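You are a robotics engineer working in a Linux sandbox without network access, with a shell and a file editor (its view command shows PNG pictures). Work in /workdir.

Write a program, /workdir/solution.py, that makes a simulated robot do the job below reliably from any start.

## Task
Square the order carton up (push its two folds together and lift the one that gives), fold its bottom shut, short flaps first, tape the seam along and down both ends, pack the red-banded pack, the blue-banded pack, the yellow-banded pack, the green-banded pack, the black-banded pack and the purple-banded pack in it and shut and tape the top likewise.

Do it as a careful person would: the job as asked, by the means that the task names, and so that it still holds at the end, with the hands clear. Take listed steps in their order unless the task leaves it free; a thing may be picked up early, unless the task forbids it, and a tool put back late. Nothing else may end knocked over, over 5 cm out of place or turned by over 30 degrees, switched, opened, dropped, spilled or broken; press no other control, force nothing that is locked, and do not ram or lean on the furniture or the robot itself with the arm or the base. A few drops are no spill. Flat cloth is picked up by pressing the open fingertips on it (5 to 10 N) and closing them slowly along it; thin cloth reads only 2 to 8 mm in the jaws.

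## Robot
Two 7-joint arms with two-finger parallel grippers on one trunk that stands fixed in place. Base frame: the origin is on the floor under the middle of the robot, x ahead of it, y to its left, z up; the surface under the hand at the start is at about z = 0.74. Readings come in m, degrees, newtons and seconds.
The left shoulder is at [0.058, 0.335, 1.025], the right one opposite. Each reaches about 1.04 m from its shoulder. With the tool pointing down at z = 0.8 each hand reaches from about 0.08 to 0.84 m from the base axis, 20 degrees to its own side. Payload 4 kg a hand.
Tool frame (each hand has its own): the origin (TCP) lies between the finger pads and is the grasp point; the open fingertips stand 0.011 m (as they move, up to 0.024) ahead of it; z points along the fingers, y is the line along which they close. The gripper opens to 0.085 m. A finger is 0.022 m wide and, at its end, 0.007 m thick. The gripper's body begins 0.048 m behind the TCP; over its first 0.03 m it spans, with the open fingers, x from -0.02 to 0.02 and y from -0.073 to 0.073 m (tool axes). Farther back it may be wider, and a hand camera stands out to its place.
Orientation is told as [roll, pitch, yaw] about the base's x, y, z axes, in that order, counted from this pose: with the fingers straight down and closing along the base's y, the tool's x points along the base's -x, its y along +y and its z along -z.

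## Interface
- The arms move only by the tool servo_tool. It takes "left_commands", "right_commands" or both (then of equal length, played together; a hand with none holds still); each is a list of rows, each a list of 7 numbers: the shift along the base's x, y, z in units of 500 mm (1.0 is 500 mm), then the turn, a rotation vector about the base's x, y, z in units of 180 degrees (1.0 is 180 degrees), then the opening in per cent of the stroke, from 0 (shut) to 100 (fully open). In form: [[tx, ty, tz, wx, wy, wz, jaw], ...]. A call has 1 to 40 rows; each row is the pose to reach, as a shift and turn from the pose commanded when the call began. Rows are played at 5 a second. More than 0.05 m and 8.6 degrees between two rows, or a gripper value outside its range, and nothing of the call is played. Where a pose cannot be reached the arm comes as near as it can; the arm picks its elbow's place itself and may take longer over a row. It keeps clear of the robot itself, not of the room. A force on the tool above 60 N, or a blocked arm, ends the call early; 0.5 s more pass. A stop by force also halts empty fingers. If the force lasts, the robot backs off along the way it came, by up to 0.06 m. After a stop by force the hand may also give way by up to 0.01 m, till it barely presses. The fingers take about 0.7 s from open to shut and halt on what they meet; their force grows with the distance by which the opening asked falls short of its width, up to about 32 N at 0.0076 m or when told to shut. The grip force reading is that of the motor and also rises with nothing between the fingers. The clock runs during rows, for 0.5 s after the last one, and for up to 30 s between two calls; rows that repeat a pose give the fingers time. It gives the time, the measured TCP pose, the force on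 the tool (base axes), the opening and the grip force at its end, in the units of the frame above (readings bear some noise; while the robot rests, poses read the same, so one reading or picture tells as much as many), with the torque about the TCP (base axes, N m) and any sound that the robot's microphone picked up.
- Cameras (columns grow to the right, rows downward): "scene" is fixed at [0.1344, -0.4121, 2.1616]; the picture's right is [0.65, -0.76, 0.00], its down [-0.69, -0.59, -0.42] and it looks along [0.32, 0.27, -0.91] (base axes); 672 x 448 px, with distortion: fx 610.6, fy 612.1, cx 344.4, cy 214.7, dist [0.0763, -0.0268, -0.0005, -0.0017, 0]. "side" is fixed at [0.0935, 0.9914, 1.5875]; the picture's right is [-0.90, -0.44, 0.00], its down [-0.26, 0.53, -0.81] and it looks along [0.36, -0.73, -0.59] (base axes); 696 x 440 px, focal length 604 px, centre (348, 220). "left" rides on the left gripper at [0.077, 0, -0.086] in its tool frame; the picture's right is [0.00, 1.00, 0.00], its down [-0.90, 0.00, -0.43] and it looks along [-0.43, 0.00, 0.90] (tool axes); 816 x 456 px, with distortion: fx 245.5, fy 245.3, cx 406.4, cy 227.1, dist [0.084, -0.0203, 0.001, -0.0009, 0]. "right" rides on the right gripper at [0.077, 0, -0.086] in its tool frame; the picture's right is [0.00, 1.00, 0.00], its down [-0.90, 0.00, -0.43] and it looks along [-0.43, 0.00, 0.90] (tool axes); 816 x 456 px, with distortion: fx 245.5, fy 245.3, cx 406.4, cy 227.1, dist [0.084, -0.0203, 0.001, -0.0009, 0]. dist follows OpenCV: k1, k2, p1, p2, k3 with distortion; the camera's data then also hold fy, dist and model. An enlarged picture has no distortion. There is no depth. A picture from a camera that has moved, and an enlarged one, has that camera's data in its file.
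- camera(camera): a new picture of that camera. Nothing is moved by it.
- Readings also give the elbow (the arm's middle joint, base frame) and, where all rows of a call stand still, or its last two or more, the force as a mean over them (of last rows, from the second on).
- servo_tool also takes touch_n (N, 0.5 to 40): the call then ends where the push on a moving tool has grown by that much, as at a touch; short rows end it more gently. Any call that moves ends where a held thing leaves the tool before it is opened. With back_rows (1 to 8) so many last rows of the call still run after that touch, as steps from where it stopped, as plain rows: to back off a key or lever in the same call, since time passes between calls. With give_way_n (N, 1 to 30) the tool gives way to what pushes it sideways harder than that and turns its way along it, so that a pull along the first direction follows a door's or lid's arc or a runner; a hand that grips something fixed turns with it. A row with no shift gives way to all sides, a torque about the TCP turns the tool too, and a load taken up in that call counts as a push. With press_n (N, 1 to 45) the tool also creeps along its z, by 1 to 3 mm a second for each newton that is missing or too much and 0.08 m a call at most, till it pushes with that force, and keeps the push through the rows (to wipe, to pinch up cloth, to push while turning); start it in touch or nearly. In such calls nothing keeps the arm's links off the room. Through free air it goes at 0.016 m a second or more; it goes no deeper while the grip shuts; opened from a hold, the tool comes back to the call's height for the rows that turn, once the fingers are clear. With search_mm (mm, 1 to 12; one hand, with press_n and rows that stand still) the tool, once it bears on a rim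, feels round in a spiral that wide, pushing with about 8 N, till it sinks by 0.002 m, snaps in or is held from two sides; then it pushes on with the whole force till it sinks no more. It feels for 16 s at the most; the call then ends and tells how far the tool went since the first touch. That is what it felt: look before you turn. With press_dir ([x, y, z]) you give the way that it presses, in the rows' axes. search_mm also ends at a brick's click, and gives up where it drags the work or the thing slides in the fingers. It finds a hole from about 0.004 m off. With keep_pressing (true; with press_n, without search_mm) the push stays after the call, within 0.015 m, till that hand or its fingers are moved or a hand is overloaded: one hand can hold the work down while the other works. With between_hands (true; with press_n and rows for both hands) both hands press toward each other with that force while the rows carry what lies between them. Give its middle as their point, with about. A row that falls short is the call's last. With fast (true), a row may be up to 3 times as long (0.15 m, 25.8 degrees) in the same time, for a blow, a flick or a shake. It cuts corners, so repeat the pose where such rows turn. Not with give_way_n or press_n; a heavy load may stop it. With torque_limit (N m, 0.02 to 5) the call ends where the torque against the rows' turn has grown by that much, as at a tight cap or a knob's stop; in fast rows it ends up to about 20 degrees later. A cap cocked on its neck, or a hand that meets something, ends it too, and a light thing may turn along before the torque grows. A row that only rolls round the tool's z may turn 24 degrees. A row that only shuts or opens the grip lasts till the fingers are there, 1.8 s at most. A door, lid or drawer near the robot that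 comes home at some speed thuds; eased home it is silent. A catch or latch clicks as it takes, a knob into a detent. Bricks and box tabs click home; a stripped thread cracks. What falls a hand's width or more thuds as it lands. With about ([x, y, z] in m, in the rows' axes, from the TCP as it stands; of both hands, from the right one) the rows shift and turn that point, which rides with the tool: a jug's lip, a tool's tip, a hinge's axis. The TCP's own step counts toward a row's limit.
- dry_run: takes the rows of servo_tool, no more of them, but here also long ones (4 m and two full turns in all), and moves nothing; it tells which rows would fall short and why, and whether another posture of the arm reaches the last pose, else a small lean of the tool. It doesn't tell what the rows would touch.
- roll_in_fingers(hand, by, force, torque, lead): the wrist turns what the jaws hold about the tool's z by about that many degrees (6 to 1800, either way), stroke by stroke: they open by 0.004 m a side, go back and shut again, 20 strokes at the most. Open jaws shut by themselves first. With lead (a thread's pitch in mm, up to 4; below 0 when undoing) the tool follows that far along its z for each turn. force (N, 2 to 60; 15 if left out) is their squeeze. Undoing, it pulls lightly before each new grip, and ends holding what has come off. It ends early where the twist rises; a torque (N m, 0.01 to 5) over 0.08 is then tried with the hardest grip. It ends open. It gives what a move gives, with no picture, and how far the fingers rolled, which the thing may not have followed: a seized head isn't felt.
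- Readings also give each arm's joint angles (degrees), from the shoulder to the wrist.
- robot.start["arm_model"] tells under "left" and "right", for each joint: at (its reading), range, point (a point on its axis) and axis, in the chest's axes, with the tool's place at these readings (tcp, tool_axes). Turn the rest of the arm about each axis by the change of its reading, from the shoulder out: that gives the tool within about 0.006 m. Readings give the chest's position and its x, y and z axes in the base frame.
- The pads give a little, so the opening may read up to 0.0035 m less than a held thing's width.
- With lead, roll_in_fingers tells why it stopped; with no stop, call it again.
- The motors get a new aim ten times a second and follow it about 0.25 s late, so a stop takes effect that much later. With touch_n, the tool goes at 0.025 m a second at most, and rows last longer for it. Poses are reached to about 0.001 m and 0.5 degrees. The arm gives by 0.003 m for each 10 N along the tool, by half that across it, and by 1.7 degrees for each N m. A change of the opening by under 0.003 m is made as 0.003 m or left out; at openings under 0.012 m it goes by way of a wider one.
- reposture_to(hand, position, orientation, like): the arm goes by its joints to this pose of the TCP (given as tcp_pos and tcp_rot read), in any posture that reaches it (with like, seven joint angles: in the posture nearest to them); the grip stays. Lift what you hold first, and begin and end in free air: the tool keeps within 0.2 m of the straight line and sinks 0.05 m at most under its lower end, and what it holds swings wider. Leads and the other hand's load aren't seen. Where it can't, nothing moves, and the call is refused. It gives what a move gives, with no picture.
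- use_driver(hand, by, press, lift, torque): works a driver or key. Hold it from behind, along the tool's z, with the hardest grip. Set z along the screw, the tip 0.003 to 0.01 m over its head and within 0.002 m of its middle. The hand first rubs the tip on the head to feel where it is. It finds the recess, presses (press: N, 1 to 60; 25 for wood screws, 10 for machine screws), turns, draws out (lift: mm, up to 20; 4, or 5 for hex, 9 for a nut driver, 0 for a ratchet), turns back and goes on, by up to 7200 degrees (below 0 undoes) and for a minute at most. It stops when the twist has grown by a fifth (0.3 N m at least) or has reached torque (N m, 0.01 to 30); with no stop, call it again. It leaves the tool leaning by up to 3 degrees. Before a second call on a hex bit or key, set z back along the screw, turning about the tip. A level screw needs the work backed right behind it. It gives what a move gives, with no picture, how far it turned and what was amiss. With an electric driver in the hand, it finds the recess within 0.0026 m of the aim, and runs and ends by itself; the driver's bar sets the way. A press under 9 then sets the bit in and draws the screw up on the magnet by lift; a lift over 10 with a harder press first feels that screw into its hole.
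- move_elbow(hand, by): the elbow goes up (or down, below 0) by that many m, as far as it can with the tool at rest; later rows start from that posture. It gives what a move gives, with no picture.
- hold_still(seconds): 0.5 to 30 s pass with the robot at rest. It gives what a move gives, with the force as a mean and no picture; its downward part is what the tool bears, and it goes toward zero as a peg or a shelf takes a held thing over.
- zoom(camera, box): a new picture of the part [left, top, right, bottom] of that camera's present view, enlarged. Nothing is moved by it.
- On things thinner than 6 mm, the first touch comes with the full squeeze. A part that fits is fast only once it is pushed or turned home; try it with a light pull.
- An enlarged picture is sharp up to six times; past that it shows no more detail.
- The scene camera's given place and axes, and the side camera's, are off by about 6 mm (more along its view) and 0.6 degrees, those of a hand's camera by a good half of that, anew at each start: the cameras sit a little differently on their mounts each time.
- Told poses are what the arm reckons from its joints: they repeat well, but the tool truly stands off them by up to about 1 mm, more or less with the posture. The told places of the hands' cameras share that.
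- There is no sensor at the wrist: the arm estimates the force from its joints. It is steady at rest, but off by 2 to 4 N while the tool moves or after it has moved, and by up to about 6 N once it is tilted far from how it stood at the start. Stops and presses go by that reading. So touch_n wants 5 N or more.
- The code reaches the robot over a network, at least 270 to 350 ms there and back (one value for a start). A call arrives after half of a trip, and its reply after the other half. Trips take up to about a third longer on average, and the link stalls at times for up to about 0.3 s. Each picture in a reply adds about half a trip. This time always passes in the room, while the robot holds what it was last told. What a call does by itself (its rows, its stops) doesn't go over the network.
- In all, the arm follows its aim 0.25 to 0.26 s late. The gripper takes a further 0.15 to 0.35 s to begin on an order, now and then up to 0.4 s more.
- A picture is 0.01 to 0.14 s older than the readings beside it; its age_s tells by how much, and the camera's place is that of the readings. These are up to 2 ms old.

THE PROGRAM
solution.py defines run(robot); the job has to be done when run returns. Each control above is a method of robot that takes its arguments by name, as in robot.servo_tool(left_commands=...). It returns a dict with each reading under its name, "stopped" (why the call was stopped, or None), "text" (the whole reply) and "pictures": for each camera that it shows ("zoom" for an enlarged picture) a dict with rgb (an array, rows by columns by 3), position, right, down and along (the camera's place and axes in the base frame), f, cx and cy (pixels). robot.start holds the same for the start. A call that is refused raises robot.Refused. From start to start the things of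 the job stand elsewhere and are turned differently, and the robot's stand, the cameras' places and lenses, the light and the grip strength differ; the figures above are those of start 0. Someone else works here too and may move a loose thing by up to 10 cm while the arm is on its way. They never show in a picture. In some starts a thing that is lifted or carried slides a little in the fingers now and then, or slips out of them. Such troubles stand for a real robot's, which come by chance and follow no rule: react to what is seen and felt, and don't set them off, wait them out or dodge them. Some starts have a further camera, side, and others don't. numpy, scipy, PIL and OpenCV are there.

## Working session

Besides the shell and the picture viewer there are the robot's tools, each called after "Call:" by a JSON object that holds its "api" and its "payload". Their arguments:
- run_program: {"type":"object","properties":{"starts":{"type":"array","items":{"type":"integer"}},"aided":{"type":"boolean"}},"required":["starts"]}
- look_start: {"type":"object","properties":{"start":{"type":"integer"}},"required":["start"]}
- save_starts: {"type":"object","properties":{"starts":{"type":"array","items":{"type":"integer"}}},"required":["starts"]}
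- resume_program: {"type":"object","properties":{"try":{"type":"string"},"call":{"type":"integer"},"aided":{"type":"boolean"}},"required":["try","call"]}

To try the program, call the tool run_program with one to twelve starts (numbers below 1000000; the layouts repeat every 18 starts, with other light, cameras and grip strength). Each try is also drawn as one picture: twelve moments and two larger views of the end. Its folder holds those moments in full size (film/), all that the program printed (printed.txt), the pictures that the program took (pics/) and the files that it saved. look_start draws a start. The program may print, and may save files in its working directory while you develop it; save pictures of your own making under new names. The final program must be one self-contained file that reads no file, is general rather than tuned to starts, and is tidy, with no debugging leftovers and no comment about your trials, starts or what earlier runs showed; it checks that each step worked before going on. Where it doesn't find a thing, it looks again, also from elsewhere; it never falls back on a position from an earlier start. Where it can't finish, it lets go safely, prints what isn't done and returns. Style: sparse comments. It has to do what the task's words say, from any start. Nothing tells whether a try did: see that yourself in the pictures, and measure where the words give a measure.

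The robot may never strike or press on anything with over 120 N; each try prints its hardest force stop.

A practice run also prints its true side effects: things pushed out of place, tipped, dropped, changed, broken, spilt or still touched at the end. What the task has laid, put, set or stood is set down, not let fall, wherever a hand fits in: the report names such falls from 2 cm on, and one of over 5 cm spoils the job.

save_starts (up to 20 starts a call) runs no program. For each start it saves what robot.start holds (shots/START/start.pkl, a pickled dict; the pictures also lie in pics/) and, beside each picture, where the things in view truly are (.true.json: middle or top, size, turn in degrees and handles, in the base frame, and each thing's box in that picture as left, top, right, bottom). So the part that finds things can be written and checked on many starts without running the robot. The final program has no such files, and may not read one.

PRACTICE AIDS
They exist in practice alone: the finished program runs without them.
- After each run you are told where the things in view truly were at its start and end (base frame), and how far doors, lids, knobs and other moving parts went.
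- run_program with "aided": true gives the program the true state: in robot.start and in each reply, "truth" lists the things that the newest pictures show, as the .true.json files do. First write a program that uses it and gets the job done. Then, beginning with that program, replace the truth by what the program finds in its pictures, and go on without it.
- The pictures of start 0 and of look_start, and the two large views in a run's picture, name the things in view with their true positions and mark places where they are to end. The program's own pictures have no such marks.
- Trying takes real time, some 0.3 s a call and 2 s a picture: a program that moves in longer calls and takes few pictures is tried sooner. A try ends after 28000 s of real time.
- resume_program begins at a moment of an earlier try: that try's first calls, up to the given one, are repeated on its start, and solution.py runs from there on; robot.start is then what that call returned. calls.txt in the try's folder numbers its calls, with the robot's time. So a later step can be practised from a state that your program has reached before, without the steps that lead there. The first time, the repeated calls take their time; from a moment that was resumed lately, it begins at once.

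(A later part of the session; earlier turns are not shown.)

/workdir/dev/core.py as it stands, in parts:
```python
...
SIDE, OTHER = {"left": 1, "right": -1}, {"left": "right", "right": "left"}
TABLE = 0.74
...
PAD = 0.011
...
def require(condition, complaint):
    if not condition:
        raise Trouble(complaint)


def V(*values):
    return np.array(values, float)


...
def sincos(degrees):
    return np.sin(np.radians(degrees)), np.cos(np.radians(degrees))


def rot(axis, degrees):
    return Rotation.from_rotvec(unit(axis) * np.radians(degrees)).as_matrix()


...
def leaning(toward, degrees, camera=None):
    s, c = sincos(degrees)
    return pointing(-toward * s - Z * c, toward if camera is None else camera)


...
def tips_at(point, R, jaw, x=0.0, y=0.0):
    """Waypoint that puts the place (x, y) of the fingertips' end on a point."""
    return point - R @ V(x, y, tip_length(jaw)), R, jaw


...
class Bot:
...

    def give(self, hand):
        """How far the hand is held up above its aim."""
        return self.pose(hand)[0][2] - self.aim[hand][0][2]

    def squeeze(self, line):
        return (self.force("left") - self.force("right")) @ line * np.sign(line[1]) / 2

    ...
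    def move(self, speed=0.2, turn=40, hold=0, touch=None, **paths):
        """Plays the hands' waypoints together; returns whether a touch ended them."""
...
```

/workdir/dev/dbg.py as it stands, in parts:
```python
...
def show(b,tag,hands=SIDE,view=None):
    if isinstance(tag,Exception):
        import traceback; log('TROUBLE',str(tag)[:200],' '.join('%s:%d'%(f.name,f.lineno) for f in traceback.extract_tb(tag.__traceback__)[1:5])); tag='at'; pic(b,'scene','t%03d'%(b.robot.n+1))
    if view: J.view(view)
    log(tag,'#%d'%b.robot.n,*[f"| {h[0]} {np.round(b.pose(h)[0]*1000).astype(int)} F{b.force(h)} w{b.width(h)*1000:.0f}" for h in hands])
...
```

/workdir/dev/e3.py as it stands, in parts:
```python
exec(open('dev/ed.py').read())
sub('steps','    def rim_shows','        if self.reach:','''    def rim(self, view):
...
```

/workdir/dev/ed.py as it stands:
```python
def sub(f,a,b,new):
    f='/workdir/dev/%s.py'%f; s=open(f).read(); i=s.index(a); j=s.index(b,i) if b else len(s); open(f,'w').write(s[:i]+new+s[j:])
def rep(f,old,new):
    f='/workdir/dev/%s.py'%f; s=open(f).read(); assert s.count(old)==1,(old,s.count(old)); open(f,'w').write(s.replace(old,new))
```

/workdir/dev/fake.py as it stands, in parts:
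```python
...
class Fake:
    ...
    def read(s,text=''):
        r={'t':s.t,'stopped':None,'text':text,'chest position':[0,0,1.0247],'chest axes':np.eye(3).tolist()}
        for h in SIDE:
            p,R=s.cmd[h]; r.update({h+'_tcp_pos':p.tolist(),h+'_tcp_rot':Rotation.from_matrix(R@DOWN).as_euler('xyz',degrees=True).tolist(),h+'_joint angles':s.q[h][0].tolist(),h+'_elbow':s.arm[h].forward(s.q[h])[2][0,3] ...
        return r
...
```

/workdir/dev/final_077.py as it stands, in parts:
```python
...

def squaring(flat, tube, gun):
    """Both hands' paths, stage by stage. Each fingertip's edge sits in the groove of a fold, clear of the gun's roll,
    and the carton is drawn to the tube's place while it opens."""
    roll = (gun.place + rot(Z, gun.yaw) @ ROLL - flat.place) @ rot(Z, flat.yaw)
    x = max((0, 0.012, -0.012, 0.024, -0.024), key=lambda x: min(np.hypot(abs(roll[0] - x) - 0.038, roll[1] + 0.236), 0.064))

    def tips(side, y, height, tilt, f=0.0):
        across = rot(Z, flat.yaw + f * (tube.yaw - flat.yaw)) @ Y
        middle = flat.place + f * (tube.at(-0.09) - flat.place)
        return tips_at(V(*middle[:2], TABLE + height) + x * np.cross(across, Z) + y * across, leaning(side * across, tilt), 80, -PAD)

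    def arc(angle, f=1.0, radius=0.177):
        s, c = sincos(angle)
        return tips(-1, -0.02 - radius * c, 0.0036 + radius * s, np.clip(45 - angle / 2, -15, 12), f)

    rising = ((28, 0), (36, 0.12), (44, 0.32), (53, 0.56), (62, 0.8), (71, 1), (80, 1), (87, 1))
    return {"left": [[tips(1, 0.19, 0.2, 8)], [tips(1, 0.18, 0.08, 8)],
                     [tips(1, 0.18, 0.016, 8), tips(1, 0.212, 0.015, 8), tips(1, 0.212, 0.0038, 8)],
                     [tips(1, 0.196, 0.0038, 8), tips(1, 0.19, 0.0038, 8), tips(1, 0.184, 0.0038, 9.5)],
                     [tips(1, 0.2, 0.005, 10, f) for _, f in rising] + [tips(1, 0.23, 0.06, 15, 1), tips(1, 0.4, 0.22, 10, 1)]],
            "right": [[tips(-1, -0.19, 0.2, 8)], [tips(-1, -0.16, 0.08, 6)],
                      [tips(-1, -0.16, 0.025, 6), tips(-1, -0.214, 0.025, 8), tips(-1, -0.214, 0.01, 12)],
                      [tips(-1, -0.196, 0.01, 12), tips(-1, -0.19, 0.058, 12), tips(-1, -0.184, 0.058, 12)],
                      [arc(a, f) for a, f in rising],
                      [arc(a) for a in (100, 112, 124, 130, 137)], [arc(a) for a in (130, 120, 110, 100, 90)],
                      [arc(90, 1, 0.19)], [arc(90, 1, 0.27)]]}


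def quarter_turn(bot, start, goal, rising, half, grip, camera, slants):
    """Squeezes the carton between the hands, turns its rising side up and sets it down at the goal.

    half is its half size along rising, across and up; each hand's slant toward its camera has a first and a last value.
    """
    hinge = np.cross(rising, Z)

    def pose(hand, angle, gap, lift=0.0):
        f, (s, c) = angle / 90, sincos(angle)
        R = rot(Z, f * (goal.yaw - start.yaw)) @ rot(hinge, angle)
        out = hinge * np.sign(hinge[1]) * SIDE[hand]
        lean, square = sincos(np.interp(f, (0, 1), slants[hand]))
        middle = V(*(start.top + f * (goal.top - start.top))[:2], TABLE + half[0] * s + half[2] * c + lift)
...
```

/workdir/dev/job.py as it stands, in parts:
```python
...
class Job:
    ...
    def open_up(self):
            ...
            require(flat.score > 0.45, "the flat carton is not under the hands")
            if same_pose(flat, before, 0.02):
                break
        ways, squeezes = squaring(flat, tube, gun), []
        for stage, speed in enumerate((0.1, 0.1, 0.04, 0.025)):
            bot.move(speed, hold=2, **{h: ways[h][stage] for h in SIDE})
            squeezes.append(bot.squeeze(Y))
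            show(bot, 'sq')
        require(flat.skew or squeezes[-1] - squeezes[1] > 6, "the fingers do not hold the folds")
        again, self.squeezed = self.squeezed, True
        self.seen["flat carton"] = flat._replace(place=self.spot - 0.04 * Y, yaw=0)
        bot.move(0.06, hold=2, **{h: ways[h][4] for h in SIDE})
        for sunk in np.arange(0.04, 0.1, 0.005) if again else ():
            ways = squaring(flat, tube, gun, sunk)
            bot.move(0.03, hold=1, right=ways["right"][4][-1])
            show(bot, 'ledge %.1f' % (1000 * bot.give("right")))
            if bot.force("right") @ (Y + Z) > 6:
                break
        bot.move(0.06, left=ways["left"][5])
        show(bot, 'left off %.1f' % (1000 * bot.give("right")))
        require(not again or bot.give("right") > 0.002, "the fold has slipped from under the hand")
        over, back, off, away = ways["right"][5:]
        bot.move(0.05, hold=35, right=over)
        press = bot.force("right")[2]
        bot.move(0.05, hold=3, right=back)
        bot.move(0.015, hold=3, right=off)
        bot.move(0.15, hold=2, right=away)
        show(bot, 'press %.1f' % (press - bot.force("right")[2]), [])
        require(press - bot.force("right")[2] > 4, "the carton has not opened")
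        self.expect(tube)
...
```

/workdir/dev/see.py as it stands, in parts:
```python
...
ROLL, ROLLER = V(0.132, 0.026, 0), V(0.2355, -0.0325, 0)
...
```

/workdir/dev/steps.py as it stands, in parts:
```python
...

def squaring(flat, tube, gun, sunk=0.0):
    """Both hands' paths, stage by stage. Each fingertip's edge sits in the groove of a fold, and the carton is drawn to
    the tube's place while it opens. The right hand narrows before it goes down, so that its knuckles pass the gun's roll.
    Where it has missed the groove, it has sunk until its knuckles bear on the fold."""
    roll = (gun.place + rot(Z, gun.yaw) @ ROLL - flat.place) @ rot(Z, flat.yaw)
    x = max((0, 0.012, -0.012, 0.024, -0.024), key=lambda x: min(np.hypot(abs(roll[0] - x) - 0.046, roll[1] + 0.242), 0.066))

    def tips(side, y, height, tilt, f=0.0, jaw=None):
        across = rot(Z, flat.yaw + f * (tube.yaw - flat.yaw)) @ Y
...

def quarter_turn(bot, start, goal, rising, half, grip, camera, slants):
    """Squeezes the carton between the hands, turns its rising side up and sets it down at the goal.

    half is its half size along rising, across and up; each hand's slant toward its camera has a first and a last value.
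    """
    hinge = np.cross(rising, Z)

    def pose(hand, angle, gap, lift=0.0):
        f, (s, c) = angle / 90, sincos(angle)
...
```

```bash
cd /workdir && cat dev/see.py; grep -n "sq\|press" runs/086_start240/log.txt | head -20; tail -20 runs/091_start240/log.txt | cut -c1-200
```

```text
# Carton: half spans to the walls' mid-planes, wall height, flap length, half the board.
HALF_LONG, HALF_WIDE, WALL, FLAP, SKIN = 0.1118, 0.0916, 0.136, 0.092, 0.0018
SHORT_DROP, SPRUNG = 0.004, 0.07
BOTTOM_UP, UPRIGHT = TABLE + 0.227, TABLE + 0.138
HALF_TUBE, HALF_FLAT, HALF_TALL = WALL / 2 + FLAP, 0.2, 0.1144

# Pack, along its axis from its middle toward the film's tail.
PACKS = ("red", "blue", "yellow", "green", "black", "purple")
PACK_RADIUS, PACK_HALF, BAND = 0.0255, 0.0845, (-0.0485, -0.016)

# Tape gun, in its own axes from the handle's middle: x toward the nose, z up as it lies.
ROLL, ROLLER = V(0.132, 0.026, 0), V(0.2355, -0.0325, 0)
ROLL_RADIUS, HUB_RADIUS, ROLLER_RADIUS = 0.055, 0.037, 0.012
GUN_HEIGHT, GUN_GRIP = 0.029, V(0.045, 0, 0.002)

EYE = V(0.077, 0, -0.086)
FINGER_OUTLINE = V((0.31, 0.1), (0.53, 0.1), (0.85, 0.42), (1.2, 0.44), (1.7, 1), (0, 1), (0, 0.66), (0.47, 0.66), (0.31, 0.32))
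# Hue, its tolerance and the least saturation.
HUES = {"red": (2, 16, 0.3), "blue": (218, 22, 0.3), "yellow": (53, 14, 0.3), "green": (136, 35, 0.15),
        "purple": (272, 25, 0.2), "orange": (30, 16, 0.48), "reddish": (2, 16, 0.12), "brownish": (30, 16, 0.12)}
CONTRAST = {"tone": 2, "pale": 3, "tan": 3, "board": 2}

Fit = namedtuple("Fit", "place yaw skew score")


def ramp(values, zero, one):
    return np.clip((values - zero) / (one - zero), 0, 1)


class View:
    """A picture with its camera, which fix shifts and turns a little in its own axes."""

    def __init__(self, picture, fix=np.zeros(6), gain=1 / 255):
        self.K = V((picture["f"], 0, picture["cx"]), (0, picture.get("fy", picture["f"]), picture["cy"]), (0, 0, 1))
        self.dist = V(*picture.get("dist", [0] * 5))
        self.told = V(*picture["position"]), V(*(picture[k] for k in ("right", "down", "along"))).T
        self.correct(fix)
        self.rgb = cv2.GaussianBlur((picture["rgb"] * gain).astype(np.float32), (0, 0), 0.7)
        self.hidden = np.zeros(self.rgb.shape[:2], np.uint8)
        self.maps = {}

    def correct(self, fix):
        place, axes = self.told
        self.place, self.axes = place + axes @ fix[:3], axes @ Rotation.from_rotvec(fix[3:]).as_matrix()

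    def within(self, origin, axes):
        """The same view, reckoned in another frame."""
        view = copy(self)
        view.place, view.axes = (self.place - origin) @ axes, axes.T @ self.axes
        return view

    def without_fingers(self, jaw=100):
        for side in (1, -1):
            for shut in np.linspace(0, 1 - jaw / 100, 4):
                outline = (FINGER_OUTLINE - shut * V(0.4, 0.05)) * (side, 1)
                cv2.fillPoly(self.hidden, [np.int32(outline * self.K[0, 0] + self.K[:2, 2])], 1)
        return self

    def project(self, points):
        d = (points - self.place) @ self.axes
        x, y = np.moveaxis(np.clip(d[..., :2] / np.maximum(d[..., 2:], 1e-6), -1.8, 1.8), -1, 0)
        k1, k2, p1, p2, k3 = self.dist
        r2 = np.minimum(x * x + y * y, 3.6)
        gain = 1 + r2 * (k1 + r2 * (k2 + r2 * k3)) + 2 * p1 * y + 2 * p2 * x
        return np.stack([x * gain + p2 * r2, y * gain + p1 * r2], -1) * self.K.diagonal()[:2] + self.K[:2, 2]

    def rays(self, pixels):
        """Directions in the camera's axes."""
        flat = cv2.undistortPointsIter(np.array(pixels, float).reshape(-1, 1, 2), self.K, self.dist, None, None,
                                       (cv2.TERM_CRITERIA_COUNT, 30, 0))[:, 0]
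        return unit(np.c_[flat, np.ones(len(flat))])

    def layer(self, name):
        hue, saturation, value = cv2.split(cv2.cvtColor(self.rgb, cv2.COLOR_RGB2HSV))
        if name in HUES:
            middle, tolerance, least = HUES[name]
            return (ramp(abs(wrap(hue - middle)), tolerance, tolerance - 8) * ramp(saturation, least, least + 0.2)
                    * ramp(value, 0.08, 0.16))
        if name == "white":
            return ramp(saturation, 0.22, 0.12) * ramp(value, 0.26, 0.4)
        if name == "black":
            return ramp(saturation, 0.26, 0.16) * ramp(value, 0.38, 0.28)
        red, green, blue = cv2.split(np.log(self.rgb + 0.03))
        if name == "flutes":
            return 0.015 + cv2.GaussianBlur(np.sqrt(abs(cv2.cornerMinEigenVal(green, 3))), (0, 0), 1)
        return {"warmth": red - blue, "pale": blue, "tan": 2 * red - blue, "rgb": self.rgb.copy(),
                "tone": np.dstack([green, 2 * (red - blue)]), "tint": np.dstack([green, 6 * (green - blue)])}[name]

    def learn(self, name, points):
        """Adds a layer that tells how like the picture is to what it mostly shows at these points."""
        usual = np.nanmedian(self.sample("tint", points), (0, 1))
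        self.maps[name] = ramp(norm(self.maps["tint"] - usual), 0.75, 0.25)

    def sample(self, name, points):
        """A layer's values at a grid of points; nan where the picture does not show them."""
        if name not in self.maps:
            self.maps[name] = self.layer(name)
            self.maps[name][self.hidden > 0] = np.nan
        pixels = np.nan_to_num(self.project(points), nan=-9).astype(np.float32)
        return cv2.remap(self.maps[name], pixels, None, cv2.INTER_LINEAR, borderValue=[np.nan] * 3)


def grid(middle, u, v, half, step):
    a, b = (np.arange(-round(h / step), round(h / step) + 1) * step for h in half)
    return middle + a[:, None, None] * u + b[:, None] * v


def box_outline(eye, low, high, count):
    """Points on the outline of a box that is seen from above, and their outward normals."""
    points, normals = [], []
    for axis in (0, 1):
        for sign, corner in ((-1, low), (1, high)):
            p = np.tile(np.linspace(low, high, count + 2)[1:-1], (len(eye), 1, 1))
            p[..., axis] = corner[axis]
            p[..., 2] = np.where(sign * (eye[:, axis] - corner[axis]) > 0, low[2], high[2])[:, None]
            points.append(p)
            normals += [sign * np.eye(3)[axis]] * count
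    return np.concatenate(points, 1), np.array(normals)


def top_outline(half_wide, strip, eye, count):
    """The carton's closed top, with tape along that share of it. The far end of the bare tube is out of sight."""
    steps, half = np.linspace(-0.92, 0.92, 2 * count)[:, None], V(half_wide, HALF_LONG - SKIN, 0)
    edges = [((out + steps * np.cross(out, Z)) * half, 2 * out) for out in (Y, -Y, -X, X)]
    edges += [(0.024 * out + (strip * (steps + 1) - 1) * half * Y, -4 * out) for out in (X, -X)]
    edges += [(half * Y + 0.016 * steps * X, 2 * Y)] * (strip < 1)
    return [("board", *edge) for edge in edges[:None if strip else 3]]


def flat_outline(eye, count, ajar=0):
    """The flat carton, or the same with its short walls raised by that angle."""
    out, steps = np.repeat(V(X, -X, Y, -Y), 2 * count, 0), np.tile(np.linspace(-0.9, 0.9, 2 * count), 4)[:, None]
    points, (s, c) = (out + steps * np.cross(out, Z)) * V(HALF_TUBE, HALF_FLAT, 0), sincos(ajar)
    points += np.minimum(HALF_FLAT - points[:, 1:2], 2 * (HALF_WIDE - SKIN)) * V(0, 1 - c, s)
    return [(layer, points, out) for layer in ("tone", "tan")]


def flaps_outline(creased, eye, count):
    """So many flaps are creased, in the order of folding; the cut edges of the upright ones show the board's flutes."""
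    steps = np.linspace(-0.85, 0.85, 2 * count)[:, None]
    end, length = steps * HALF_WIDE * X - SHORT_DROP * Z, HALF_LONG
    if creased == 4:
        end, length = np.sign(steps) * (HALF_WIDE - 0.07 * abs(steps)) * X + 0.06 * abs(steps) * Z, 0.106
    hinges = [(end + length * out, out) for out in (Y, -Y)]
    hinges += [(steps * HALF_LONG * Y + HALF_WIDE * out, out) for out in (-X, X)]
    return [(layer, hinge + (SKIN * out if i < creased else FLAP * Z), out) for i, (hinge, out) in enumerate(hinges)
            for layer in (["flutes"] if i >= creased else ["tone", "board"][:creased // 2])]


def lid_outline(eye, count):
    steps = np.linspace(-0.9, 0.9, 2 * count)[:, None]
    return ([("tone", 0.091 * side + steps * HALF_LONG * Y, X) for side in (X, -X)]
            + [("tone", np.vstack([end * Y + steps * 0.045 * X for end in (-0.107, 0.1125)]), Y)])


def roller_outline(eye, count):
    """The tape on the gun's roller: x from the grip toward the nose, y along the roller, z the way that it rolls."""
    steps, axle = np.linspace(-1, 1, count)[:, None], (ROLLER - GUN_GRIP) * X
    out = unit(np.cross(Y, eye - axle))[:, None]
    web = axle + ROLLER_RADIUS * Z - 0.011 * (1 + steps) * V(1, 0, 0.146)
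    return ([("orange", np.vstack([web + 0.024 * Y, web - 0.024 * Y]), np.repeat([Y, -Y], count, 0)),
             ("orange", axle + ROLLER_RADIUS * out + 0.02 * steps * Y, out)])


def gun_outline(eye, count):
    """The hub and the handle, by hue alone since they gleam."""
    s, c = sincos(np.arange(4 * count)[:, None] * 90 / count)
    out = c * X + s * Y
    hub = ROLL + GUN_HEIGHT * Z + HUB_RADIUS * out
    return [("reddish", hub, out), ("brownish", hub, -out),
            ("reddish", *box_outline(eye, V(-0.059, -0.0105, -0.016), V(0.063, 0.0105, 0.018), count))]


def fallen_gun_outline(roll, eye, count):
    """The gun on its edge or on its back."""
    s, c = sincos(np.linspace(-70, 20 if roll == 90 else 70, 2 * count)[:, None])
    if roll == 90:
        out = np.repeat([Y, -Y], 2 * count, 0)
        return [("orange", np.tile(V(0.128, 0, 0.029) + ROLL_RADIUS * (s * X + c * Z), (2, 1)) + 0.024 * out, out),
                ("red", *box_outline(eye, V(-0.052, -0.017, -0.024), V(0.06, 0.017, -0.003), count))]
    out = s * X - c * Y
    return [("orange", ROLL * V(1, -1, 1) + 0.014 * Z + ROLL_RADIUS * out, out),
            ("red", *box_outline(eye, V(-0.056, -0.0105, -0.025), V(0.055, 0.0105, 0.009), count))]


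def band_outline(colour, eye, count):
    up, (s, c) = unit(eye * V(0, 1, 1))[:, None], sincos(np.linspace(-45, 45, count)[:, None])
    arc = PACK_RADIUS * (c * up + s * np.cross(up, X))
    edges = [(colour, arc + BAND[0] * X, -X), (colour, arc + BAND[1] * X, X)]
    return edges + ([("pale", points, -out) for _, points, out in edges] if colour == "black" else edges)


def pack_outline(colour, eye, count):
    side, steps = unit(np.cross(eye, X))[:, None], np.linspace(-1, 1, count)[:, None]
    ribs = np.where(steps < 0, -0.056 + 0.024 * steps, -0.01 + 0.028 * steps), PACK_RADIUS
    cup = 0.045 + 0.015 * steps, 0.0205 - 0.002 * steps
    return band_outline(colour, eye, count) + [("pale", x * X + radius * out, out)
                                               for x, radius in (ribs, cup) for out in (side, -side)]


def leaflet_outline(eye, count):
    steps = np.linspace(-1, 1, 3 * count)[:, None]
    slope = (1.1 + steps) * V(0.03, 0, 0.06)
    return [("white", 0.19 * steps * Y, -X), ("white", slope + 0.208 * Y, Y), ("white", slope - 0.208 * Y, -Y)]


def agreement(view, outline, poses, z, gap):
    """How sharply the picture changes across each part of the outline, 0 to 1, for poses (x, y, yaw, skew)."""
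    (s, c), (s2, c2) = sincos(poses[:, 2:3] + poses[:, 3:]), sincos(poses[:, 2:3])
    axes = np.stack([c * X + s * Y, c2 * Y - s2 * X, 0 * c + Z], 1)
    places = np.c_[poses[:, :2], np.full(len(poses), z)][:, None]
    scores = []
    for layer, points, normals in outline(((view.place - places) * axes).sum(2), 4 if gap > 0.006 else 16):
        def across(offset):
            return view.sample(layer, places + (points + offset * normals) @ axes)

        if layer == "flutes":
            line = np.max([across(f * gap) * (1 - 0.6 * abs(f)) for f in (-0.8, -0.4, 0, 0.4, 0.8)], 0)
            change = 1 - np.minimum(across(-0.015), across(0.015)) / line
        else:
            change = across(-gap) - across(gap)
            if layer in CONTRAST:
                change = np.tanh(CONTRAST[layer] * (norm(change) if layer == "tone" else change))
        expected = np.isfinite(points[..., 0]).sum(-1)
        scores.append(np.nansum(change, 1) / np.maximum(np.isfinite(change).sum(1), 0.5 * expected + 0.5))
    return np.array(scores)


def locate(view, outline, near, spread, yaws, seed=None, free=(1, 1, 1, 0)):
    """The pose of a thing within the spread of a place; a seed (colour, point of the thing) narrows the search."""
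    places = grid(near, X, Y, np.broadcast_to(spread, 2), 0.01)
    anchor = 0 * X
    if seed:
        anchor = seed[1]
        places = places[view.sample(seed[0], places + anchor * Z) > 0.6]
    poses = np.vstack([np.c_[(p - rot(Z, yaw) @ anchor)[:, :2], np.tile((yaw, 0), (len(p), 1))]
                       for yaw in yaws for p in [places.reshape(-1, 3)]])
    if not len(poses):
        return Fit(near, 0, 0, 0)
    scores = np.concatenate([agreement(view, outline, part, near[2], 0.01).mean(0)
                             for part in np.array_split(poses, len(poses) // 4000 + 1)])
    moves = np.unique((np.indices((3,) * 4).reshape(4, -1).T - 1) * V(1, 1, 500, 500) * free, axis=0)
    fits = []
    for _ in range(3):
        pose = poses[scores.argmax()]
        scores[(norm(poses[:, :2] - pose[:2]) < 0.015) & (abs(wrap(poses[:, 2] - pose[2])) < 20)] = -1
        for gap in np.repeat((0.008, 0.005, 0.003, 0.002), 4):
            near_by = np.vstack([pose + gap * f * moves for f in (0.5, 0.12)])
            pose = near_by[agreement(view, outline, near_by, near[2], gap).mean(0).argmax()]
        parts = agreement(view, outline, pose[None], near[2], 0.004)
        fits.append(Fit(V(*pose[:2], near[2]), *pose[2:], (parts.mean() + parts.min()) / 2))
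    return best_of(fits)


def best_of(fits):
    return max(fits, key=lambda fit: fit.score)


def same_pose(a, b, shift=0.015, turn=10):
    return norm((a.place - b.place)[:2]) < shift and abs(wrap(a.yaw - b.yaw)) < turn


def agreed(fits):
    """The fit that the others bear out best."""
    return max(fits, key=lambda a: a.score + sum(b.score ** 3 for b in fits if same_pose(a, b)))


# Things that lie on the table: outline, height of its origin, yaws to try and seed.
LOOSE = {"flat carton": (flat_outline, 0.01, range(-48, 49, 3), None),
         "tape gun": (gun_outline, GUN_HEIGHT, range(-180, 180, 5), ("reddish", ROLL + GUN_HEIGHT * Z)),
         **{k + " pack": (partial(pack_outline, k), PACK_RADIUS, range(-180, 180, 12), (k, V(np.mean(BAND), 0, 0.02)))
            for k in PACKS}}


def locate_flat(views, near, spread, squeezed):
    """The carton in each view. Once squeezed it may stand ajar, by the skew on which the views agree best."""
    options = [[locate(view, partial(flat_outline, ajar=ajar), near, spread, LOOSE["flat carton"][2])._replace(skew=ajar)
                for view in views] for ajar in [0, *range(12, 75 * squeezed, 6)]]
    return max(options, key=lambda fits: sum(f.score for f in fits) - 8 * min(norm(fits[0].place - fits[-1].place), 0.03))


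def locate_loose(name, view, near, spread, squeezed=False):
    """A fallen gun's skew tells how far it has rolled over."""
    outline, height, yaws, seed = LOOSE[name]
    near = V(*near[:2], TABLE + height)
    if name == "flat carton":
        return locate_flat([view], near, spread, squeezed)[0]
    fits = [locate(view, outline, near, spread, yaws, seed)]
    if name == "tape gun" and fits[0].score < 0.45:
        fits += [locate(view, partial(fallen_gun_outline, roll), near, spread, yaws, ("red", 0 * X))._replace(skew=roll)
                 for roll in (90, 180)]
    return best_of(fits)


def table_side(view):
    """The y of the wooden table's right edge, where a wall stands."""
    points = grid(V(0.61, -0.62, TABLE), Y, X, (0.22, 0.11), 0.005)
    warm = np.nan_to_num(view.sample("warmth", points)) > 0.1
    return points[(warm.mean(1) > 0.3).argmax(), 0, 1]


def table_front(views):
    points = grid(V(0.38, 0.05, TABLE), X, Y, (0.18, 0.55), 0.005)
    drops = [v.sample("tan", points + 0.008 * X) - v.sample("tan", points - 0.008 * X) for v in views]
    return points[np.median(np.nan_to_num(np.fmin.reduce(drops)), 1).argmax(), 0, 0]


def white_gain(picture):
    rgb = picture["rgb"].reshape(-1, 3)
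    return 0.75 / np.median(rgb[rgb.min(1) >= np.percentile(rgb.min(1), 98.5)], 0)


def mount_errors(views):
    """How each hand's camera sits on its mount: the fixes that make the rays to matched spots meet."""
    table, sift, found = grid(V(0.62, 0, TABLE + 0.01), X, Y, (0.36, 0.7), 0.0014), cv2.SIFT_create(1500, 3, 0.02), []
    for hand, view in views:
        picture = view.sample("rgb", table).mean(2)
        spots, looks = sift.detectAndCompute(np.uint8(np.nan_to_num(picture).clip(0, 1) * 255),
                                             cv2.erode(np.uint8(np.isfinite(picture)), np.ones((15, 15))))
        places = table[0, 0] + 0.0014 * np.array([(*s.pt[::-1], 0) for s in spots])
        found.append((places, looks, view.rays(view.project(places))))
    pairs = []
    for i, j in zip(*np.triu_indices(len(views), 1)):
        matches = cv2.BFMatcher().knnMatch(found[i][1], found[j][1], 2)
        a, b = np.array([(m.queryIdx, m.trainIdx) for m, n in matches if m.distance < 0.7 * n.distance], int).reshape(-1, 2).T
        close = norm(found[i][0][a] - found[j][0][b]) < 0.03
        pairs.append((views[i][1], views[j][1], found[i][2][a[close]], found[j][2][b[close]]))

    def misses(fixes):
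        for hand, view in views:
            view.correct(fixes[:6] if hand == "left" else fixes[6:])
        errors = [fixes / 0.02]
        for one, other, a, b in pairs:
            a, b, base = a @ one.axes.T, b @ other.axes.T, unit(other.place - one.place)
            errors.append(245 * (np.cross(a, b) @ base) / np.hypot(norm(np.cross(a, base)), norm(np.cross(b, base))))
        return np.concatenate(errors)

    fixes = np.zeros(12)
    for scale in (3, 0.3):
        fixes = least_squares(misses, fixes, loss="cauchy", f_scale=scale, x_scale=0.003).x
    misses(fixes)
    return {"left": fixes[:6], "right": fixes[6:]}
1:== 1 square the carton #42 t138
38:sq #49 | l [ 566  197 1015] F[ 1.3 -0.2 -0.7] w68 | r [ 562 -209 1009] F[-0.1  0.1  0.1] w85
39:sq #50 | l [565 197 834] F[ 1.3  1.2 -1.1] w68 | r [ 561 -220  890] F[ 0.2 -0.4 -0.3] w47
40:sq #51 | l [566 219 758] F[ 3.  -0.2  0.1] w68 | r [ 562 -220  820] F[ 0.4 -0.4  0.1] w47
41:sq #52 | l [566 203 759] F[2.  1.2 0.3] w68 | r [ 561 -185  866] F[ 0.1 -1.  -0.4] w47
42:press 0.5 #59
43:TROUBLE the carton has not opened square:1328 open_up:1362 require:36
81:sq #73 | l [ 607  194 1026] F[1.3 0.  0.2] w68 | r [ 609 -211 1020] F[-0.8 -0.3 -0.4] w85
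82:sq #74 | l [607 196 835] F[ 1.9 -1.1  0.6] w68 | r [ 610 -216  907] F[ 0.5  0.1 -0.2] w47
83:sq #75 | l [606 216 758] F[-0.4 -0.5  0.5] w68 | r [ 610 -216  837] F[-0.1 -0.4  0.2] w47
84:sq #76 | l [607 200 758] F[ 1.1 -0.3 -0.9] w68 | r [ 610 -175  881] F[ 0.9 -1.7 -1. ] w47
85:press 0.8 #82
86:TROUBLE the carton has not opened square:1328 open_up:1362 require:36
124:sq #96 | l [ 543  194 1027] F[ 2.5 -0.9 -1. ] w68 | r [ 544 -211 1021] F[ 0.1 -1.2  0.3] w85
125:sq #97 | l [543 196 834] F[ 2.9 -0.5 -0.1] w68 | r [ 544 -216  907] F[-0.4 -0.5 -0.6] w47
126:sq #98 | l [543 216 758] F[ 0.  -1.6 -0.5] w68 | r [ 544 -216  837] F[-0.4 -0.2 -0.2] w47
127:sq #99 | l [543 200 758] F[-1.7 -0.1 -1.5] w68 | r [ 544 -176  881] F[-0.2  0.  -0.6] w47
128:press 1.3 #105
129:TROUBLE the carton has not opened square:1328 open_up:1362 require:36
167:sq #119 | l [ 610  189 1026] F[ 3.2 -1.3 -1.4] w68 | r [ 611 -215 1020] F[-0.3 -0.4 -0.9] w85
sq #52 | l [598 202 759] F[-0.6 -0.8 -1.6] w68 | r [ 601 -186  867] F[ 0.3 -1.2 -0.9] w47
    moved #53 order ca [0.584, -0.027, 0.744] -91.0 1
ledge 7.9 #54 | l [606 146 759] F[-0.6 11.8 -2.7] w68 | r [ 608 -121  907] F[  1.4 -10.6  10.2] w46
ledge 8.7 #55 | l [606 147 759] F[-0.6 12.7 -2.8] w68 | r [ 608 -121  903] F[  0.2 -11.8  10.5] w47
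ledge 8.1 #56 | l [606 147 760] F[-1.1 12.8 -2.6] w68 | r [ 608 -121  897] F[  1.  -12.7  11.2] w47
ledge 8.9 #57 | l [606 147 759] F[-0.2 13.1 -3.2] w68 | r [ 609 -121  893] F[  0.5 -12.6  12.2] w48
ledge 4.5 #58 | l [607 147 759] F[ 0.3 12.3 -2.4] w68 | r [ 608 -122  884] F[  0.6 -14.3   7.2] w60
ledge 9.8 #59 | l [606 148 760] F[ 0.2 13.6 -2.4] w68 | r [ 608 -122  884] F[  0.5 -14.4  13.1] w49
ledge 9.5 #60 | l [607 148 760] F[-0.2 14.  -2.4] w68 | r [ 609 -123  879] F[  1.  -15.3  13.1] w49
ledge 10.8 #61 | l [607 148 760] F[ 1.3 14.6 -2.3] w68 | r [ 609 -123  875] F[ -0.2 -16.9  15. ] w50
ledge 11.2 #62 | l [607 149 760] F[ 1.3 14.9 -2.2] w68 | r [ 609 -124  870] F[ -0.6 -17.   15.9] w51
ledge 11.2 #63 | l [607 149 760] F[ 1.7 15.2 -1.7] w68 | r [ 609 -124  866] F[ -1.4 -19.4  16.7] w52
ledge 9.9 #64 | l [607 149 760] F[ 1.9 15.4 -1.8] w68 | r [ 609 -125  859] F[ -0.7 -21.1  13.5] w52
ledge 9.3 #65 | l [607 150 760] F[ 2.2 15.5 -2. ] w68 | r [ 609 -126  854] F[ -1.1 -20.7  15.3] w54
    moved #66 order ca [0.581, 0.042, 0.742] -89.0 0
  #66 servo stopped in row 7 (right hand): the held thing left the tool
left off -0.2 #67 | l [605 339 974] F[ 3.5 -1.  -1.5] w68 | r [ 605 -111  844] F[ 0.5 -0.8 -0.3] w46
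TROUBLE the fold has slipped from under the hand square:1334 open_up:1370 require:36
at #68 | l [605 339 974] F[ 3.5 -1.  -1.5] w68 | r [ 605 -111  844] F[ 0.5 -0.8 -0.3] w46
GAVE UP
```

```bash
cd /workdir && python3 - <<'E'
exec(open('dev/ed.py').read())
sub('steps','def squaring(','def quarter_turn(','''def squaring(flat, tube, gun):
    """Both hands' paths, stage by stage. Each fingertip's edge sits in the groove of a fold, and the carton is drawn to
    the tube's place while it opens. The right hand narrows before it goes down, so that its knuckles pass the gun's roll.
    If the carton stands ajar, that hand takes the raised fold between its open jaws instead."""
    roll = (gun.place + rot(Z, gun.yaw) @ ROLL - flat.place) @ rot(Z, flat.yaw)
    x = max((0, 0.012, -0.012, 0.024, -0.024), key=lambda x: min(np.hypot(abs(roll[0] - x) - 0.046, roll[1] + 0.242), 0.066))

    def at(y, height, f):
        across = rot(Z, flat.yaw + f * (tube.yaw - flat.yaw)) @ Y
        middle = flat.place + f * (tube.at(-0.09) - flat.place)
        return V(*middle[:2], TABLE + height) + x * np.cross(across, Z) + y * across, across

    def tips(side, y, height, tilt, f=0.0, jaw=None):
        point, across = at(y, height, f)
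        return tips_at(point, leaning(side * across, tilt), jaw or (80 if side > 0 else 55), -PAD)

    def groove(angle, f=1.0, out=0.0):
        (s, c), radius = sincos(angle), out + np.interp(angle, (71, 87, 112, 124), (0.177, 0.175, 0.175, 0.177))
        return tips(-1, -0.02 - radius * c, 0.0036 + radius * s, np.clip(45 - angle / 2, -15, 12), f)

    def fork(angle, f=1.0, out=0.0):
        s, c = sincos(angle)
        point, across = at(0.06 - 0.177 * c + 0.029 / np.tan(np.radians(max(angle, 70))), 0.005 + 0.177 * s + out, f)
        return tips_at(point - 0.3 * out * across, leaning(-across, 20, np.cross(across, Z)), 100, 0, -0.0425)

    if flat.skew > 15:
        arc, rising = fork, list(zip(np.linspace(flat.skew, 98, 8), np.linspace(0, 1, 8)))
        left = [[tips(1, 0.19, 0.27, 8)], [tips(1, 0.195, 0.08, 8)], [tips(1, 0.212, 0.02, 8), tips(1, 0.212, 0.0038, 8)],
                [tips(1, 0.2, 0.0038, 10)]]
        right = [[fork(flat.skew - 8, 0, out)] for out in (0.16, 0.08, 0.04, 0)]
    else:
        arc, rising = groove, [(a, np.interp(a, (28, 36, 71), (0, 0.12, 1))) for a in (28, 36, 44, 53, 62, 71, 80, 87)]
        left = [[tips(1, 0.19, 0.2, 8)], [tips(1, 0.18, 0.08, 8)],
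                [tips(1, 0.18, 0.016, 8), *[tips(1, 0.212, 0.015, 8)] * 2, tips(1, 0.212, 0.0038, 8)],
                [tips(1, 0.196, 0.0038, 8), tips(1, 0.19, 0.0038, 8), tips(1, 0.184, 0.0038, 9.5)]]
        right = [[tips(-1, -0.19, 0.2, 8, jaw=100)], [tips(-1, -0.16, 0.08, 6, jaw=100)],
                 [tips(-1, -0.16, 0.025, 6, jaw=100), tips(-1, -0.218, 0.025, 12, jaw=100),
                  tips(-1, -0.218, 0.025, 12), tips(-1, -0.213, 0.01, 12)],
                 [tips(-1, -0.196, 0.01, 12), tips(-1, -0.19, 0.058, 12), tips(-1, -0.184, 0.058, 12)]]
    return {"left": left + [[tips(1, 0.2, 0.005, max(10, a - 80), f) for a, f in rising],
                            [tips(1, 0.23, 0.06, 15, 1), tips(1, 0.4, 0.22, 10, 1)]],
            "right": right + [[arc(a, f) for a, f in rising], [arc(a) for a in (100, 112, 124, 130, 137)],
                              [arc(a, 1, 0.001) for a in (130, 120, 110, 100, 90)], [arc(90, 1, 0.015)], [arc(86, 1, 0.095)]]}


''')
sub('job','        require(flat.skew or squeezes','        over, back, off','''        require(flat.skew > 15 or squeezes[-1] - squeezes[1] > 6, "the fingers do not hold the folds")
        self.squeezed, self.seen["flat carton"] = True, flat._replace(place=self.spot - 0.04 * Y, yaw=0)
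        bot.move(0.06, hold=2, **{h: ways[h][4] for h in SIDE})
        show(bot, 'risen')
        bot.move(0.06, left=ways["left"][5])
        show(bot, 'left off')
''')
sub('core','    def give(self','    def squeeze(','')
E
cat dev/dbg.py | head -90; ./mk2 086_start240 1 2
```

```text
# ---- dev only
import json, sys
from PIL import Image
np.set_printoptions(precision=4, suppress=True, linewidth=200)
AM={'left': {'at': [-17.77, 29.33, -52.24, 82.73, 23.1, 79.15, 144.84], 'range': [[-175.0, 175.0], [-126.0, 126.0], [-175.0, 175.0], [2.0, 145.0], [-175.0, 175.0], [-117.0, 117.0], [-175.0, 175.0]], 'point': [[0.06, 0.33, -0.1284], [0.0584, 0.3351, 0.0], [0.1545, 0.3726, 0.1834], [0.2497, 0.399, 0.3693], [0.414, 0.276, 0.3327], [0.4989, 0.2158, 0.3129], [0.4988, 0.2153, 0.1454]], 'axis': [[0.0, 0.0, -1.0], [-0.3052, 0.9523, 0.0], [0.4664, 0.1495, 0.8718], [0.4694, 0.7935, -0.3872], [0.8027, -0.5662, -0.1873], [0.5761, 0.8174, -0.002], [-0.0003, -0.0022, -1.0]], 'slides': [False, False, False, False, False, False, False], 'tcp': [0.4987, 0.215, 0.0034], 'tool_axes': [[-1.0, 0.0004, 0.0003], [0.0004, 1.0, -0.0022], [-0.0003, -0.0022, -1.0]]}, 'right': {'at': [-28.53, 33.15, -68.18, 84.94, 30.73, 82.55, 139.75], 'range': [[-175.0, 175.0], [-126.0, 126.0], [-175.0, 175.0], [2.0, 145.0], [-175.0, 175.0], [-117.0, 117.0], [-175.0, 175.0]], 'point': [[0.06, -0.33, -0.1284], [0.0574, -0.3347, 0.0], [0.1555, -0.3953, 0.1761], [0.2533, -0.4458, 0.3555], [0.4078, -0.3077, 0.3319], [0.4878, -0.2396, 0.3183], [0.4877, -0.2392, 0.1508]], 'axis': [[0.0, 0.0, 1.0], [0.4777, 0.8785, 0.0], [-0.4805, 0.2612, -0.8372], [-0.5053, 0.6978, 0.5077], [-0.7564, -0.6413, 0.1286], [-0.6466, 0.7628, 0.0012], [-0.0001, -0.0017, 1.0]], 'slides': [False, False, False, False, False, False, False], 'tcp':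 [0.4877, -0.239, 0.0088], 'tool_axes': [[-1.0, -0.0007, -0.0001], [-0.0007, 1.0, 0.0017], [0.0001, 0.0017, -1.0]]}}
class Wrap:
    def __init__(s, robot):
        s.r=robot; s.truth={}; s.Refused=robot.Refused; s.n=0; s.log=[]; s.qq=None
        st=dict(robot.start); s.take(st)
        if 'left_tcp_pos' not in st: st.update(s.hold_still(seconds=0.5))
        s.resumed=st['t']>0.1
        if 'arm_model' not in st or s.resumed: st['arm_model']=AM
        s.start=st
    def take(s,r):
        for t in r.get('truth',[]) or []:
            k=t['name']; o=s.truth.get(k); s.truth[k]=t
            if o and ('pack' in k or 'gun' in k or k=='order carton') and norm(V(*o['centre'])-t['centre'])>0.012 and (t['centre'][2]<0.9 or k=='order carton'): log('    moved #%d'%(s.n+1),k[:8],t['centre'],t.get('yaw'),t.get('tilt'))
        for p in (r.get('pictures') or {}).values(): s.pic=p
        return r
    def __getattr__(s,k):
        def f(**a):
            try: r=s.take(getattr(s.r,k)(**a)); s.n+=1
            except s.Refused as e: log('  refused',k,str(e)[:150]); raise
            if 'left_tcp_pos' in r:
                ex=[l[:130] for l in r['text'].split('\n') if not l.startswith(('t:','left_','right_','chest','truth','stops so','hardest','heard: rip')) and 'joints allow' not in l and l.strip()]
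                if ex and k!='hold_still': log('  #%d %s'%(s.n,k[:5]),*[e.split('; the comm')[0] for e in ex])
                if k=='move_elbow': log('  elbow',a['hand'],round(a['by'],3),np.round(r[a['hand']+'_joint angles']).astype(int))
                if k=='reposture_to': log('  swing',a['hand'],np.round(r[a['hand']+'_joint angles']).astype(int),'off',int(abs(V(*a['like'])-r[a['hand']+'_joint angles']).max()))
                s.qq={h:r[h+'_joint angles'] for h in SIDE}
            s.log.append(s.qq); json.dump(s.log,open('joints.json','w'))
            return r
        return f
    def where(s):
        import traceback; f=traceback.extract_stack()[-3]; return '%s:%d'%(f.name,f.lineno)
def setup(robot):
    w=Wrap(robot)
    if 'left' not in w.start.get('pictures',{}) or 'right' not in w.start['pictures']: w.start['pictures']={h:{'rgb':np.full((2,2,3),200)} for h in SIDE}
    j=Job(w); b=j.bot
    if w.resumed:
        b.aim={h:(*b.pose(h),min(100,b.width(h)/0.00085) if b.now[h+'_gripper_force']<8 else 0) for h in SIDE}
    return j
LOG=[]
def log(*a):
    LOG.append(' '.join(map(str,a))); open('log.txt','a').write(LOG[-1]+'\n')
def show(b,tag,hands=SIDE,view=None):
    if isinstance(tag,Exception):
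        import traceback; log('TROUBLE',str(tag)[:200],' '.join('%s:%d'%(f.name,f.lineno) for f in traceback.extract_tb(tag.__traceback__)[1:5])); tag='at'; pic(b,'scene','t%03d'%(b.robot.n+1))
    if view: J.view(view)
    log(tag,'#%d'%b.robot.n,*[f"| {h[0]} {np.round(b.pose(h)[0]*1000).astype(int)} F{b.force(h)} w{b.width(h)*1000:.0f}" for h in hands])
def savepic(p,name):
    Image.fromarray(p['rgb']).save(name+'.png')
    json.dump({a:(b.tolist() if hasattr(b,'tolist') else b) for a,b in p.items() if a!='rgb'},open(name+'.json','w'))
def pic(b,cam,name): savepic(b.robot.camera(camera=cam)['pictures'][cam],name)
def zoom_at(b,cam,P,half,name):
    c=b.robot.camera(camera=cam)['pictures'][cam]; d=P-c['position']; z=d@c['along']; u=V(c['cx']+c['f']*(d@c['right'])/z,c['cy']+c['f']*(d@c['down'])/z); r=c['f']*half/z
    H,W=c['rgb'].shape[:2]
    savepic(b.robot.zoom(camera=cam,box=[int(v) for v in (max(0,u[0]-r*1.5),max(0,u[1]-r),min(W,u[0]+r*1.5),min(H,u[1]+r))])['pictures']['zoom'],name)
def state(b,tag='',new=True):
    if new: return
    T=b.robot.truth; c=T.get('order carton',{})
    log('  C',tag,'#%d'%b.robot.n,T.get('order carton inside',{}).get('top'),c.get('yaw'),c.get('tilt'),' '.join(''.join(w[0] for w in k.split()[2:])+'=%.0f'%v['now'] for k,v in sorted(T.items()) if 'now' in v and 'carton' in k and abs(v['now'])>0.6 and not k.endswith(('back wall','right wall'))))
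def why(b,hand,path):
    A=b.arm[hand]; q=A.postures(path[0]); out=[]
    ms=[b.foresee(hand,q,path[:k])[0].max() for k in range(1,len(path)+1)]; bad=[k for k,m in enumerate(ms) if m<3]; out.append('bad %d/%d'%(bad[0],len(ms)) if bad else 'path %d'%ms[-1])
    if bad: return out[0]
    for way in free_ways(b.aim[hand],path[0],SIDE[hand])[:2]:
        q=b.joints(hand); w={}
        for i,pose in enumerate(filled([b.aim[hand]]+way)):
            q2,miss=A.solve(q,pose)
            for k,v in zip(['slack','jump','miss','wall','mast','other','table']+list('ABCDEFGHIJK'),[A.slack(q2)[0],40-abs(q2-q).max(),50-2e4*miss[0],*b.room(hand,q2)[:,0]]):
                if v<w.get(k,(10,))[0]: w[k]=(int(v),i)+((q2[0].round().astype(int).tolist(),) if k=='slack' else ())
            q=q2
        out.append('| %s of %d then %d'%(w,i,b.foresee(hand,q,path)[0][0]))
    return ' '.join(out)
_reach=Bot.reach
def reach(b,hand,path,*a,**k):
    try: return _reach(b,hand,path,*a,**k)
    except Trouble as e:
        if str(e).endswith('no clear way'): raise Trouble('%s at %s: %s'%(e,b.robot.where(),why(b,hand,path if isinstance(path,list) else [path]))) from None
        raise
Bot.reach=reach
import pickle,base64
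_view=Job.view
def view(j,hand):
    v=_view(j,hand); w=j.bot.robot; b=j.bot
    Image.fromarray(w.pic['rgb']).save('v%03d.png'%w.n)
    pickle.dump(dict(pic={k:x for k,x in w.pic.items() if k!='rgb'},hand=hand,fix=j.fix[hand],gain=j.gain[hand],jaw=b.width(hand)/0.00085,truth=w.truth,pose=b.pose(hand),carton=j.carton and vars(j.carton),by=sys._getframe(1).f_code.co_name+' '+sys._getframe(2).f_code.co_name),open('v%03d.pkl'%w.n,'wb'))
    if hand=='left' and b.load['right'] and 'red tape gun' in w.truth:
== 1 square the carton #42 t138
```

Call:
{"api": "resume_program", "payload": {"try": "086_start240", "call": 42, "aided": true}}

```text
start 240: the program ran to its end; ended at 210 s after 20 calls; force stops 0; side effects: none; picture: runs/092_start240/film.png
truly, at the start (base frame, m): order carton middle [0.535, 0.097, 0.742], turned -85.0 degrees; red-banded pack middle [0.404, 0.358, 0.765], turned 6.0 degrees; order carton inside top [0.473, 0.091, 0.833], turned -85.0 degrees; blue-banded pack middle [0.492, 0.326, 0.765], turned 0.0 degrees; yellow-banded pack middle [0.575, 0.322, 0.765], turned 2.0 degrees; green-banded pack middle [0.707, 0.309, 0.765], turned -2.0 degrees; black-banded pack middle [0.472, -0.497, 0.765], turned 95.0 degrees; purple-banded pack middle [0.758, -0.469, 0.765], turned 72.0 degrees; order carton back bottom flap middle [0.438, -0.093, 0.752], turned to 0.0 degrees (shut 90.0, open 0.0); order carton back wall middle [0.552, -0.082, 0.752], turned to 178.0 degrees (shut 90.0, open 0.0); order carton left bottom flap middle [0.423, 0.107, 0.749], turned to 0.0 degrees (shut 90.0, open 0.0); order carton left wall middle [0.533, 0.117, 0.749], turned to 2.0 degrees (shut 90.0, open 0.0); order carton front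 bottom flap middle [0.421, 0.086, 0.742], turned to 0.0 degrees (shut 90.0, open 0.0); order carton back top flap middle [0.665, -0.072, 0.752], turned to 0.0 degrees (shut 90.0, open 0.0); order carton left top flap middle [0.642, 0.127, 0.749], turned to 0.0 degrees (shut 90.0, open 0.0); red tape gun middle [0.588, -0.32, 0.769], turned -2.0 degrees
truly, at the end (base frame, m): order carton middle [0.582, 0.012, 0.742], turned -91.0 degrees; red-banded pack middle [0.404, 0.358, 0.765], turned 6.0 degrees; order carton inside top [0.52, 0.013, 0.833], turned -91.0 degrees; blue-banded pack middle [0.492, 0.326, 0.765], turned 0.0 degrees; yellow-banded pack middle [0.575, 0.332, 0.765], turned 1.0 degrees; green-banded pack middle [0.707, 0.309, 0.765], turned -2.0 degrees; black-banded pack middle [0.472, -0.497, 0.765], turned 95.0 degrees; purple-banded pack middle [0.758, -0.469, 0.765], turned 72.0 degrees; order carton back wall middle [0.582, 0.018, 0.925], turned to 88.1 degrees (shut 90.0, open 0.0); order carton back bottom flap middle [0.469, 0.02, 0.925], turned to 0.0 degrees (shut 90.0, open 0.0); order carton back top flap middle [0.696, 0.017, 0.925], turned to 0.0 degrees (shut 90.0, open 0.0); order carton right wall middle [0.581, -0.097, 0.834], turned to 91.9 degrees (shut 90.0, open 0.0); order carton left wall middle [0.584, 0.127, 0.834], turned to 91.9 degrees (shut 90.0, open 0.0); order carton right bottom flap middle [0.471, -0.095, 0.834], turned to -0.0 degrees (shut 90.0, open 0.0); order carton left bottom flap middle [0.474, 0.128, 0.834], turned to -0.0 degrees (shut 90.0, open 0.0); order carton right top flap middle [0.691, -0.098, 0.834], turned to -0.0 degrees (shut 90.0, open 0.0)
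truly, parts that move: order carton back bottom flap turns from 90 (shut) to 0 (open) degrees: 0 at the start, 0 to 0 on the way, 0 at the end; order carton back wall turns from 90 (shut) to 0 (open) degrees: 178 at the start, 45 to 178 on the way, 88.1 at the end; order carton left bottom flap turns from 90 (shut) to 0 (open) degrees: 0 at the start, 0 to 0 on the way, -0 at the end; order carton left wall turns from 90 (shut) to 0 (open) degrees: 2 at the start, 2 to 135 on the way, 91.9 at the end; order carton front bottom flap turns from 90 (shut) to 0 (open) degrees: 0 at the start, 0 to 0.1 on the way, 0 at the end; order carton back top flap turns from 90 (shut) to 0 (open) degrees: 0 at the start, 0 to 0 on the way, 0 at the end; order carton left top flap turns from 90 (shut) to 0 (open) degrees: 0 at the start, 0 to 0 on the way, 0 at the end; order carton right bottom flap turns from 90 (shut) to 0 (open) degrees: -0 at the start, -0 to -0 on the way, -0 at the end
1@42 troubles 0
```

```bash
cd /workdir && W=200 ./lg 092 | tail -30
```

```text
 see #48 flat [ 0.578 -0.006] -0/0.0 (51)
 see #48 flat [0.57 0.001] -3/0.0 (52)
 see #48 flat [ 0.571 -0.005] -0/0.0 (51)
 see #48 flat [ 0.582 -0.007] -1/0.0 (75)
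 see #48 flat [ 0.587 -0.006] -0/0.0 (43)
 see #48 flat [ 0.593 -0.012] 2/0.0 (48)
 see #48 flat [ 0.591 -0.006] -0/0.0 (43)
 see #48 flat [ 0.609 -0.034] -1/0.0 (46)
 see #48 flat [ 0.587 -0.006] -1/0.0 (56)
 see #48 flat [ 0.622 -0.116] -48/0.0 (26)
 see #48 flat [ 0.594 -0.006] -0/0.0 (53)
 see #48 flat [ 0.634 -0.067] -1/0.0 (56)
 see #48 flat [ 0.567 -0.006] -0/0.0 (48)
 see #48 flat [ 0.638 -0.074] 3/0.0 (37)
 see #48 flat [ 0.542 -0.006] -0/0.0 (48)
 see #48 flat [ 0.654 -0.008] -0/0.0 (43)
 see #48 flat [ 0.551 -0.006] 0/0.0 (48)
 see #48 flat [ 0.66 -0.009] -0/0.0 (50)
sq #49 | l [ 555 197 1025] F[ 0.9 -1.3 0.6] w68 | r [ 551 -191 967] F[0.4 0. 0.5] w85
sq #50 | l [555 202 835] F[1.1 0.5 0.7] w68 | r [ 551 -167 887] F[ 0.3 -0.4 -0.2] w85
sq #51 | l [555 219 759] F[ 0.9 -1.1 1.4] w68 | r [ 551 -155 848] F[ 0. -0.1 -0.1] w85
sq #52 | l [555 211 758] F[1.3 4.8 0.2] w68 | r [ 552 -147 807] F[-0.8 -6.4 1.3] w86
 moved #53 order ca [0.583, -0.025, 0.747] -90.0 2
risen #53 | l [559 148 759] F[ 0.4 10.2 2.3] w69 | r [558 -46 915] F[ 0.7 -12.1 0.8] w86
 moved #54 order ca [0.582, -0.01, 0.742] -91.0 0
left off #54 | l [556 339 975] F[ 2.3 -1.8 0.1] w68 | r [557 -38 916] F[ 0.7 -1.1 0.9] w85
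 moved #55 order ca [0.584, 0.015, 0.742] -91.0 0
press 12.4 #59
 see #62 locate [0.584 0.018] -1/0.0 (96) err [1.7 3.2] 0.3
END
```

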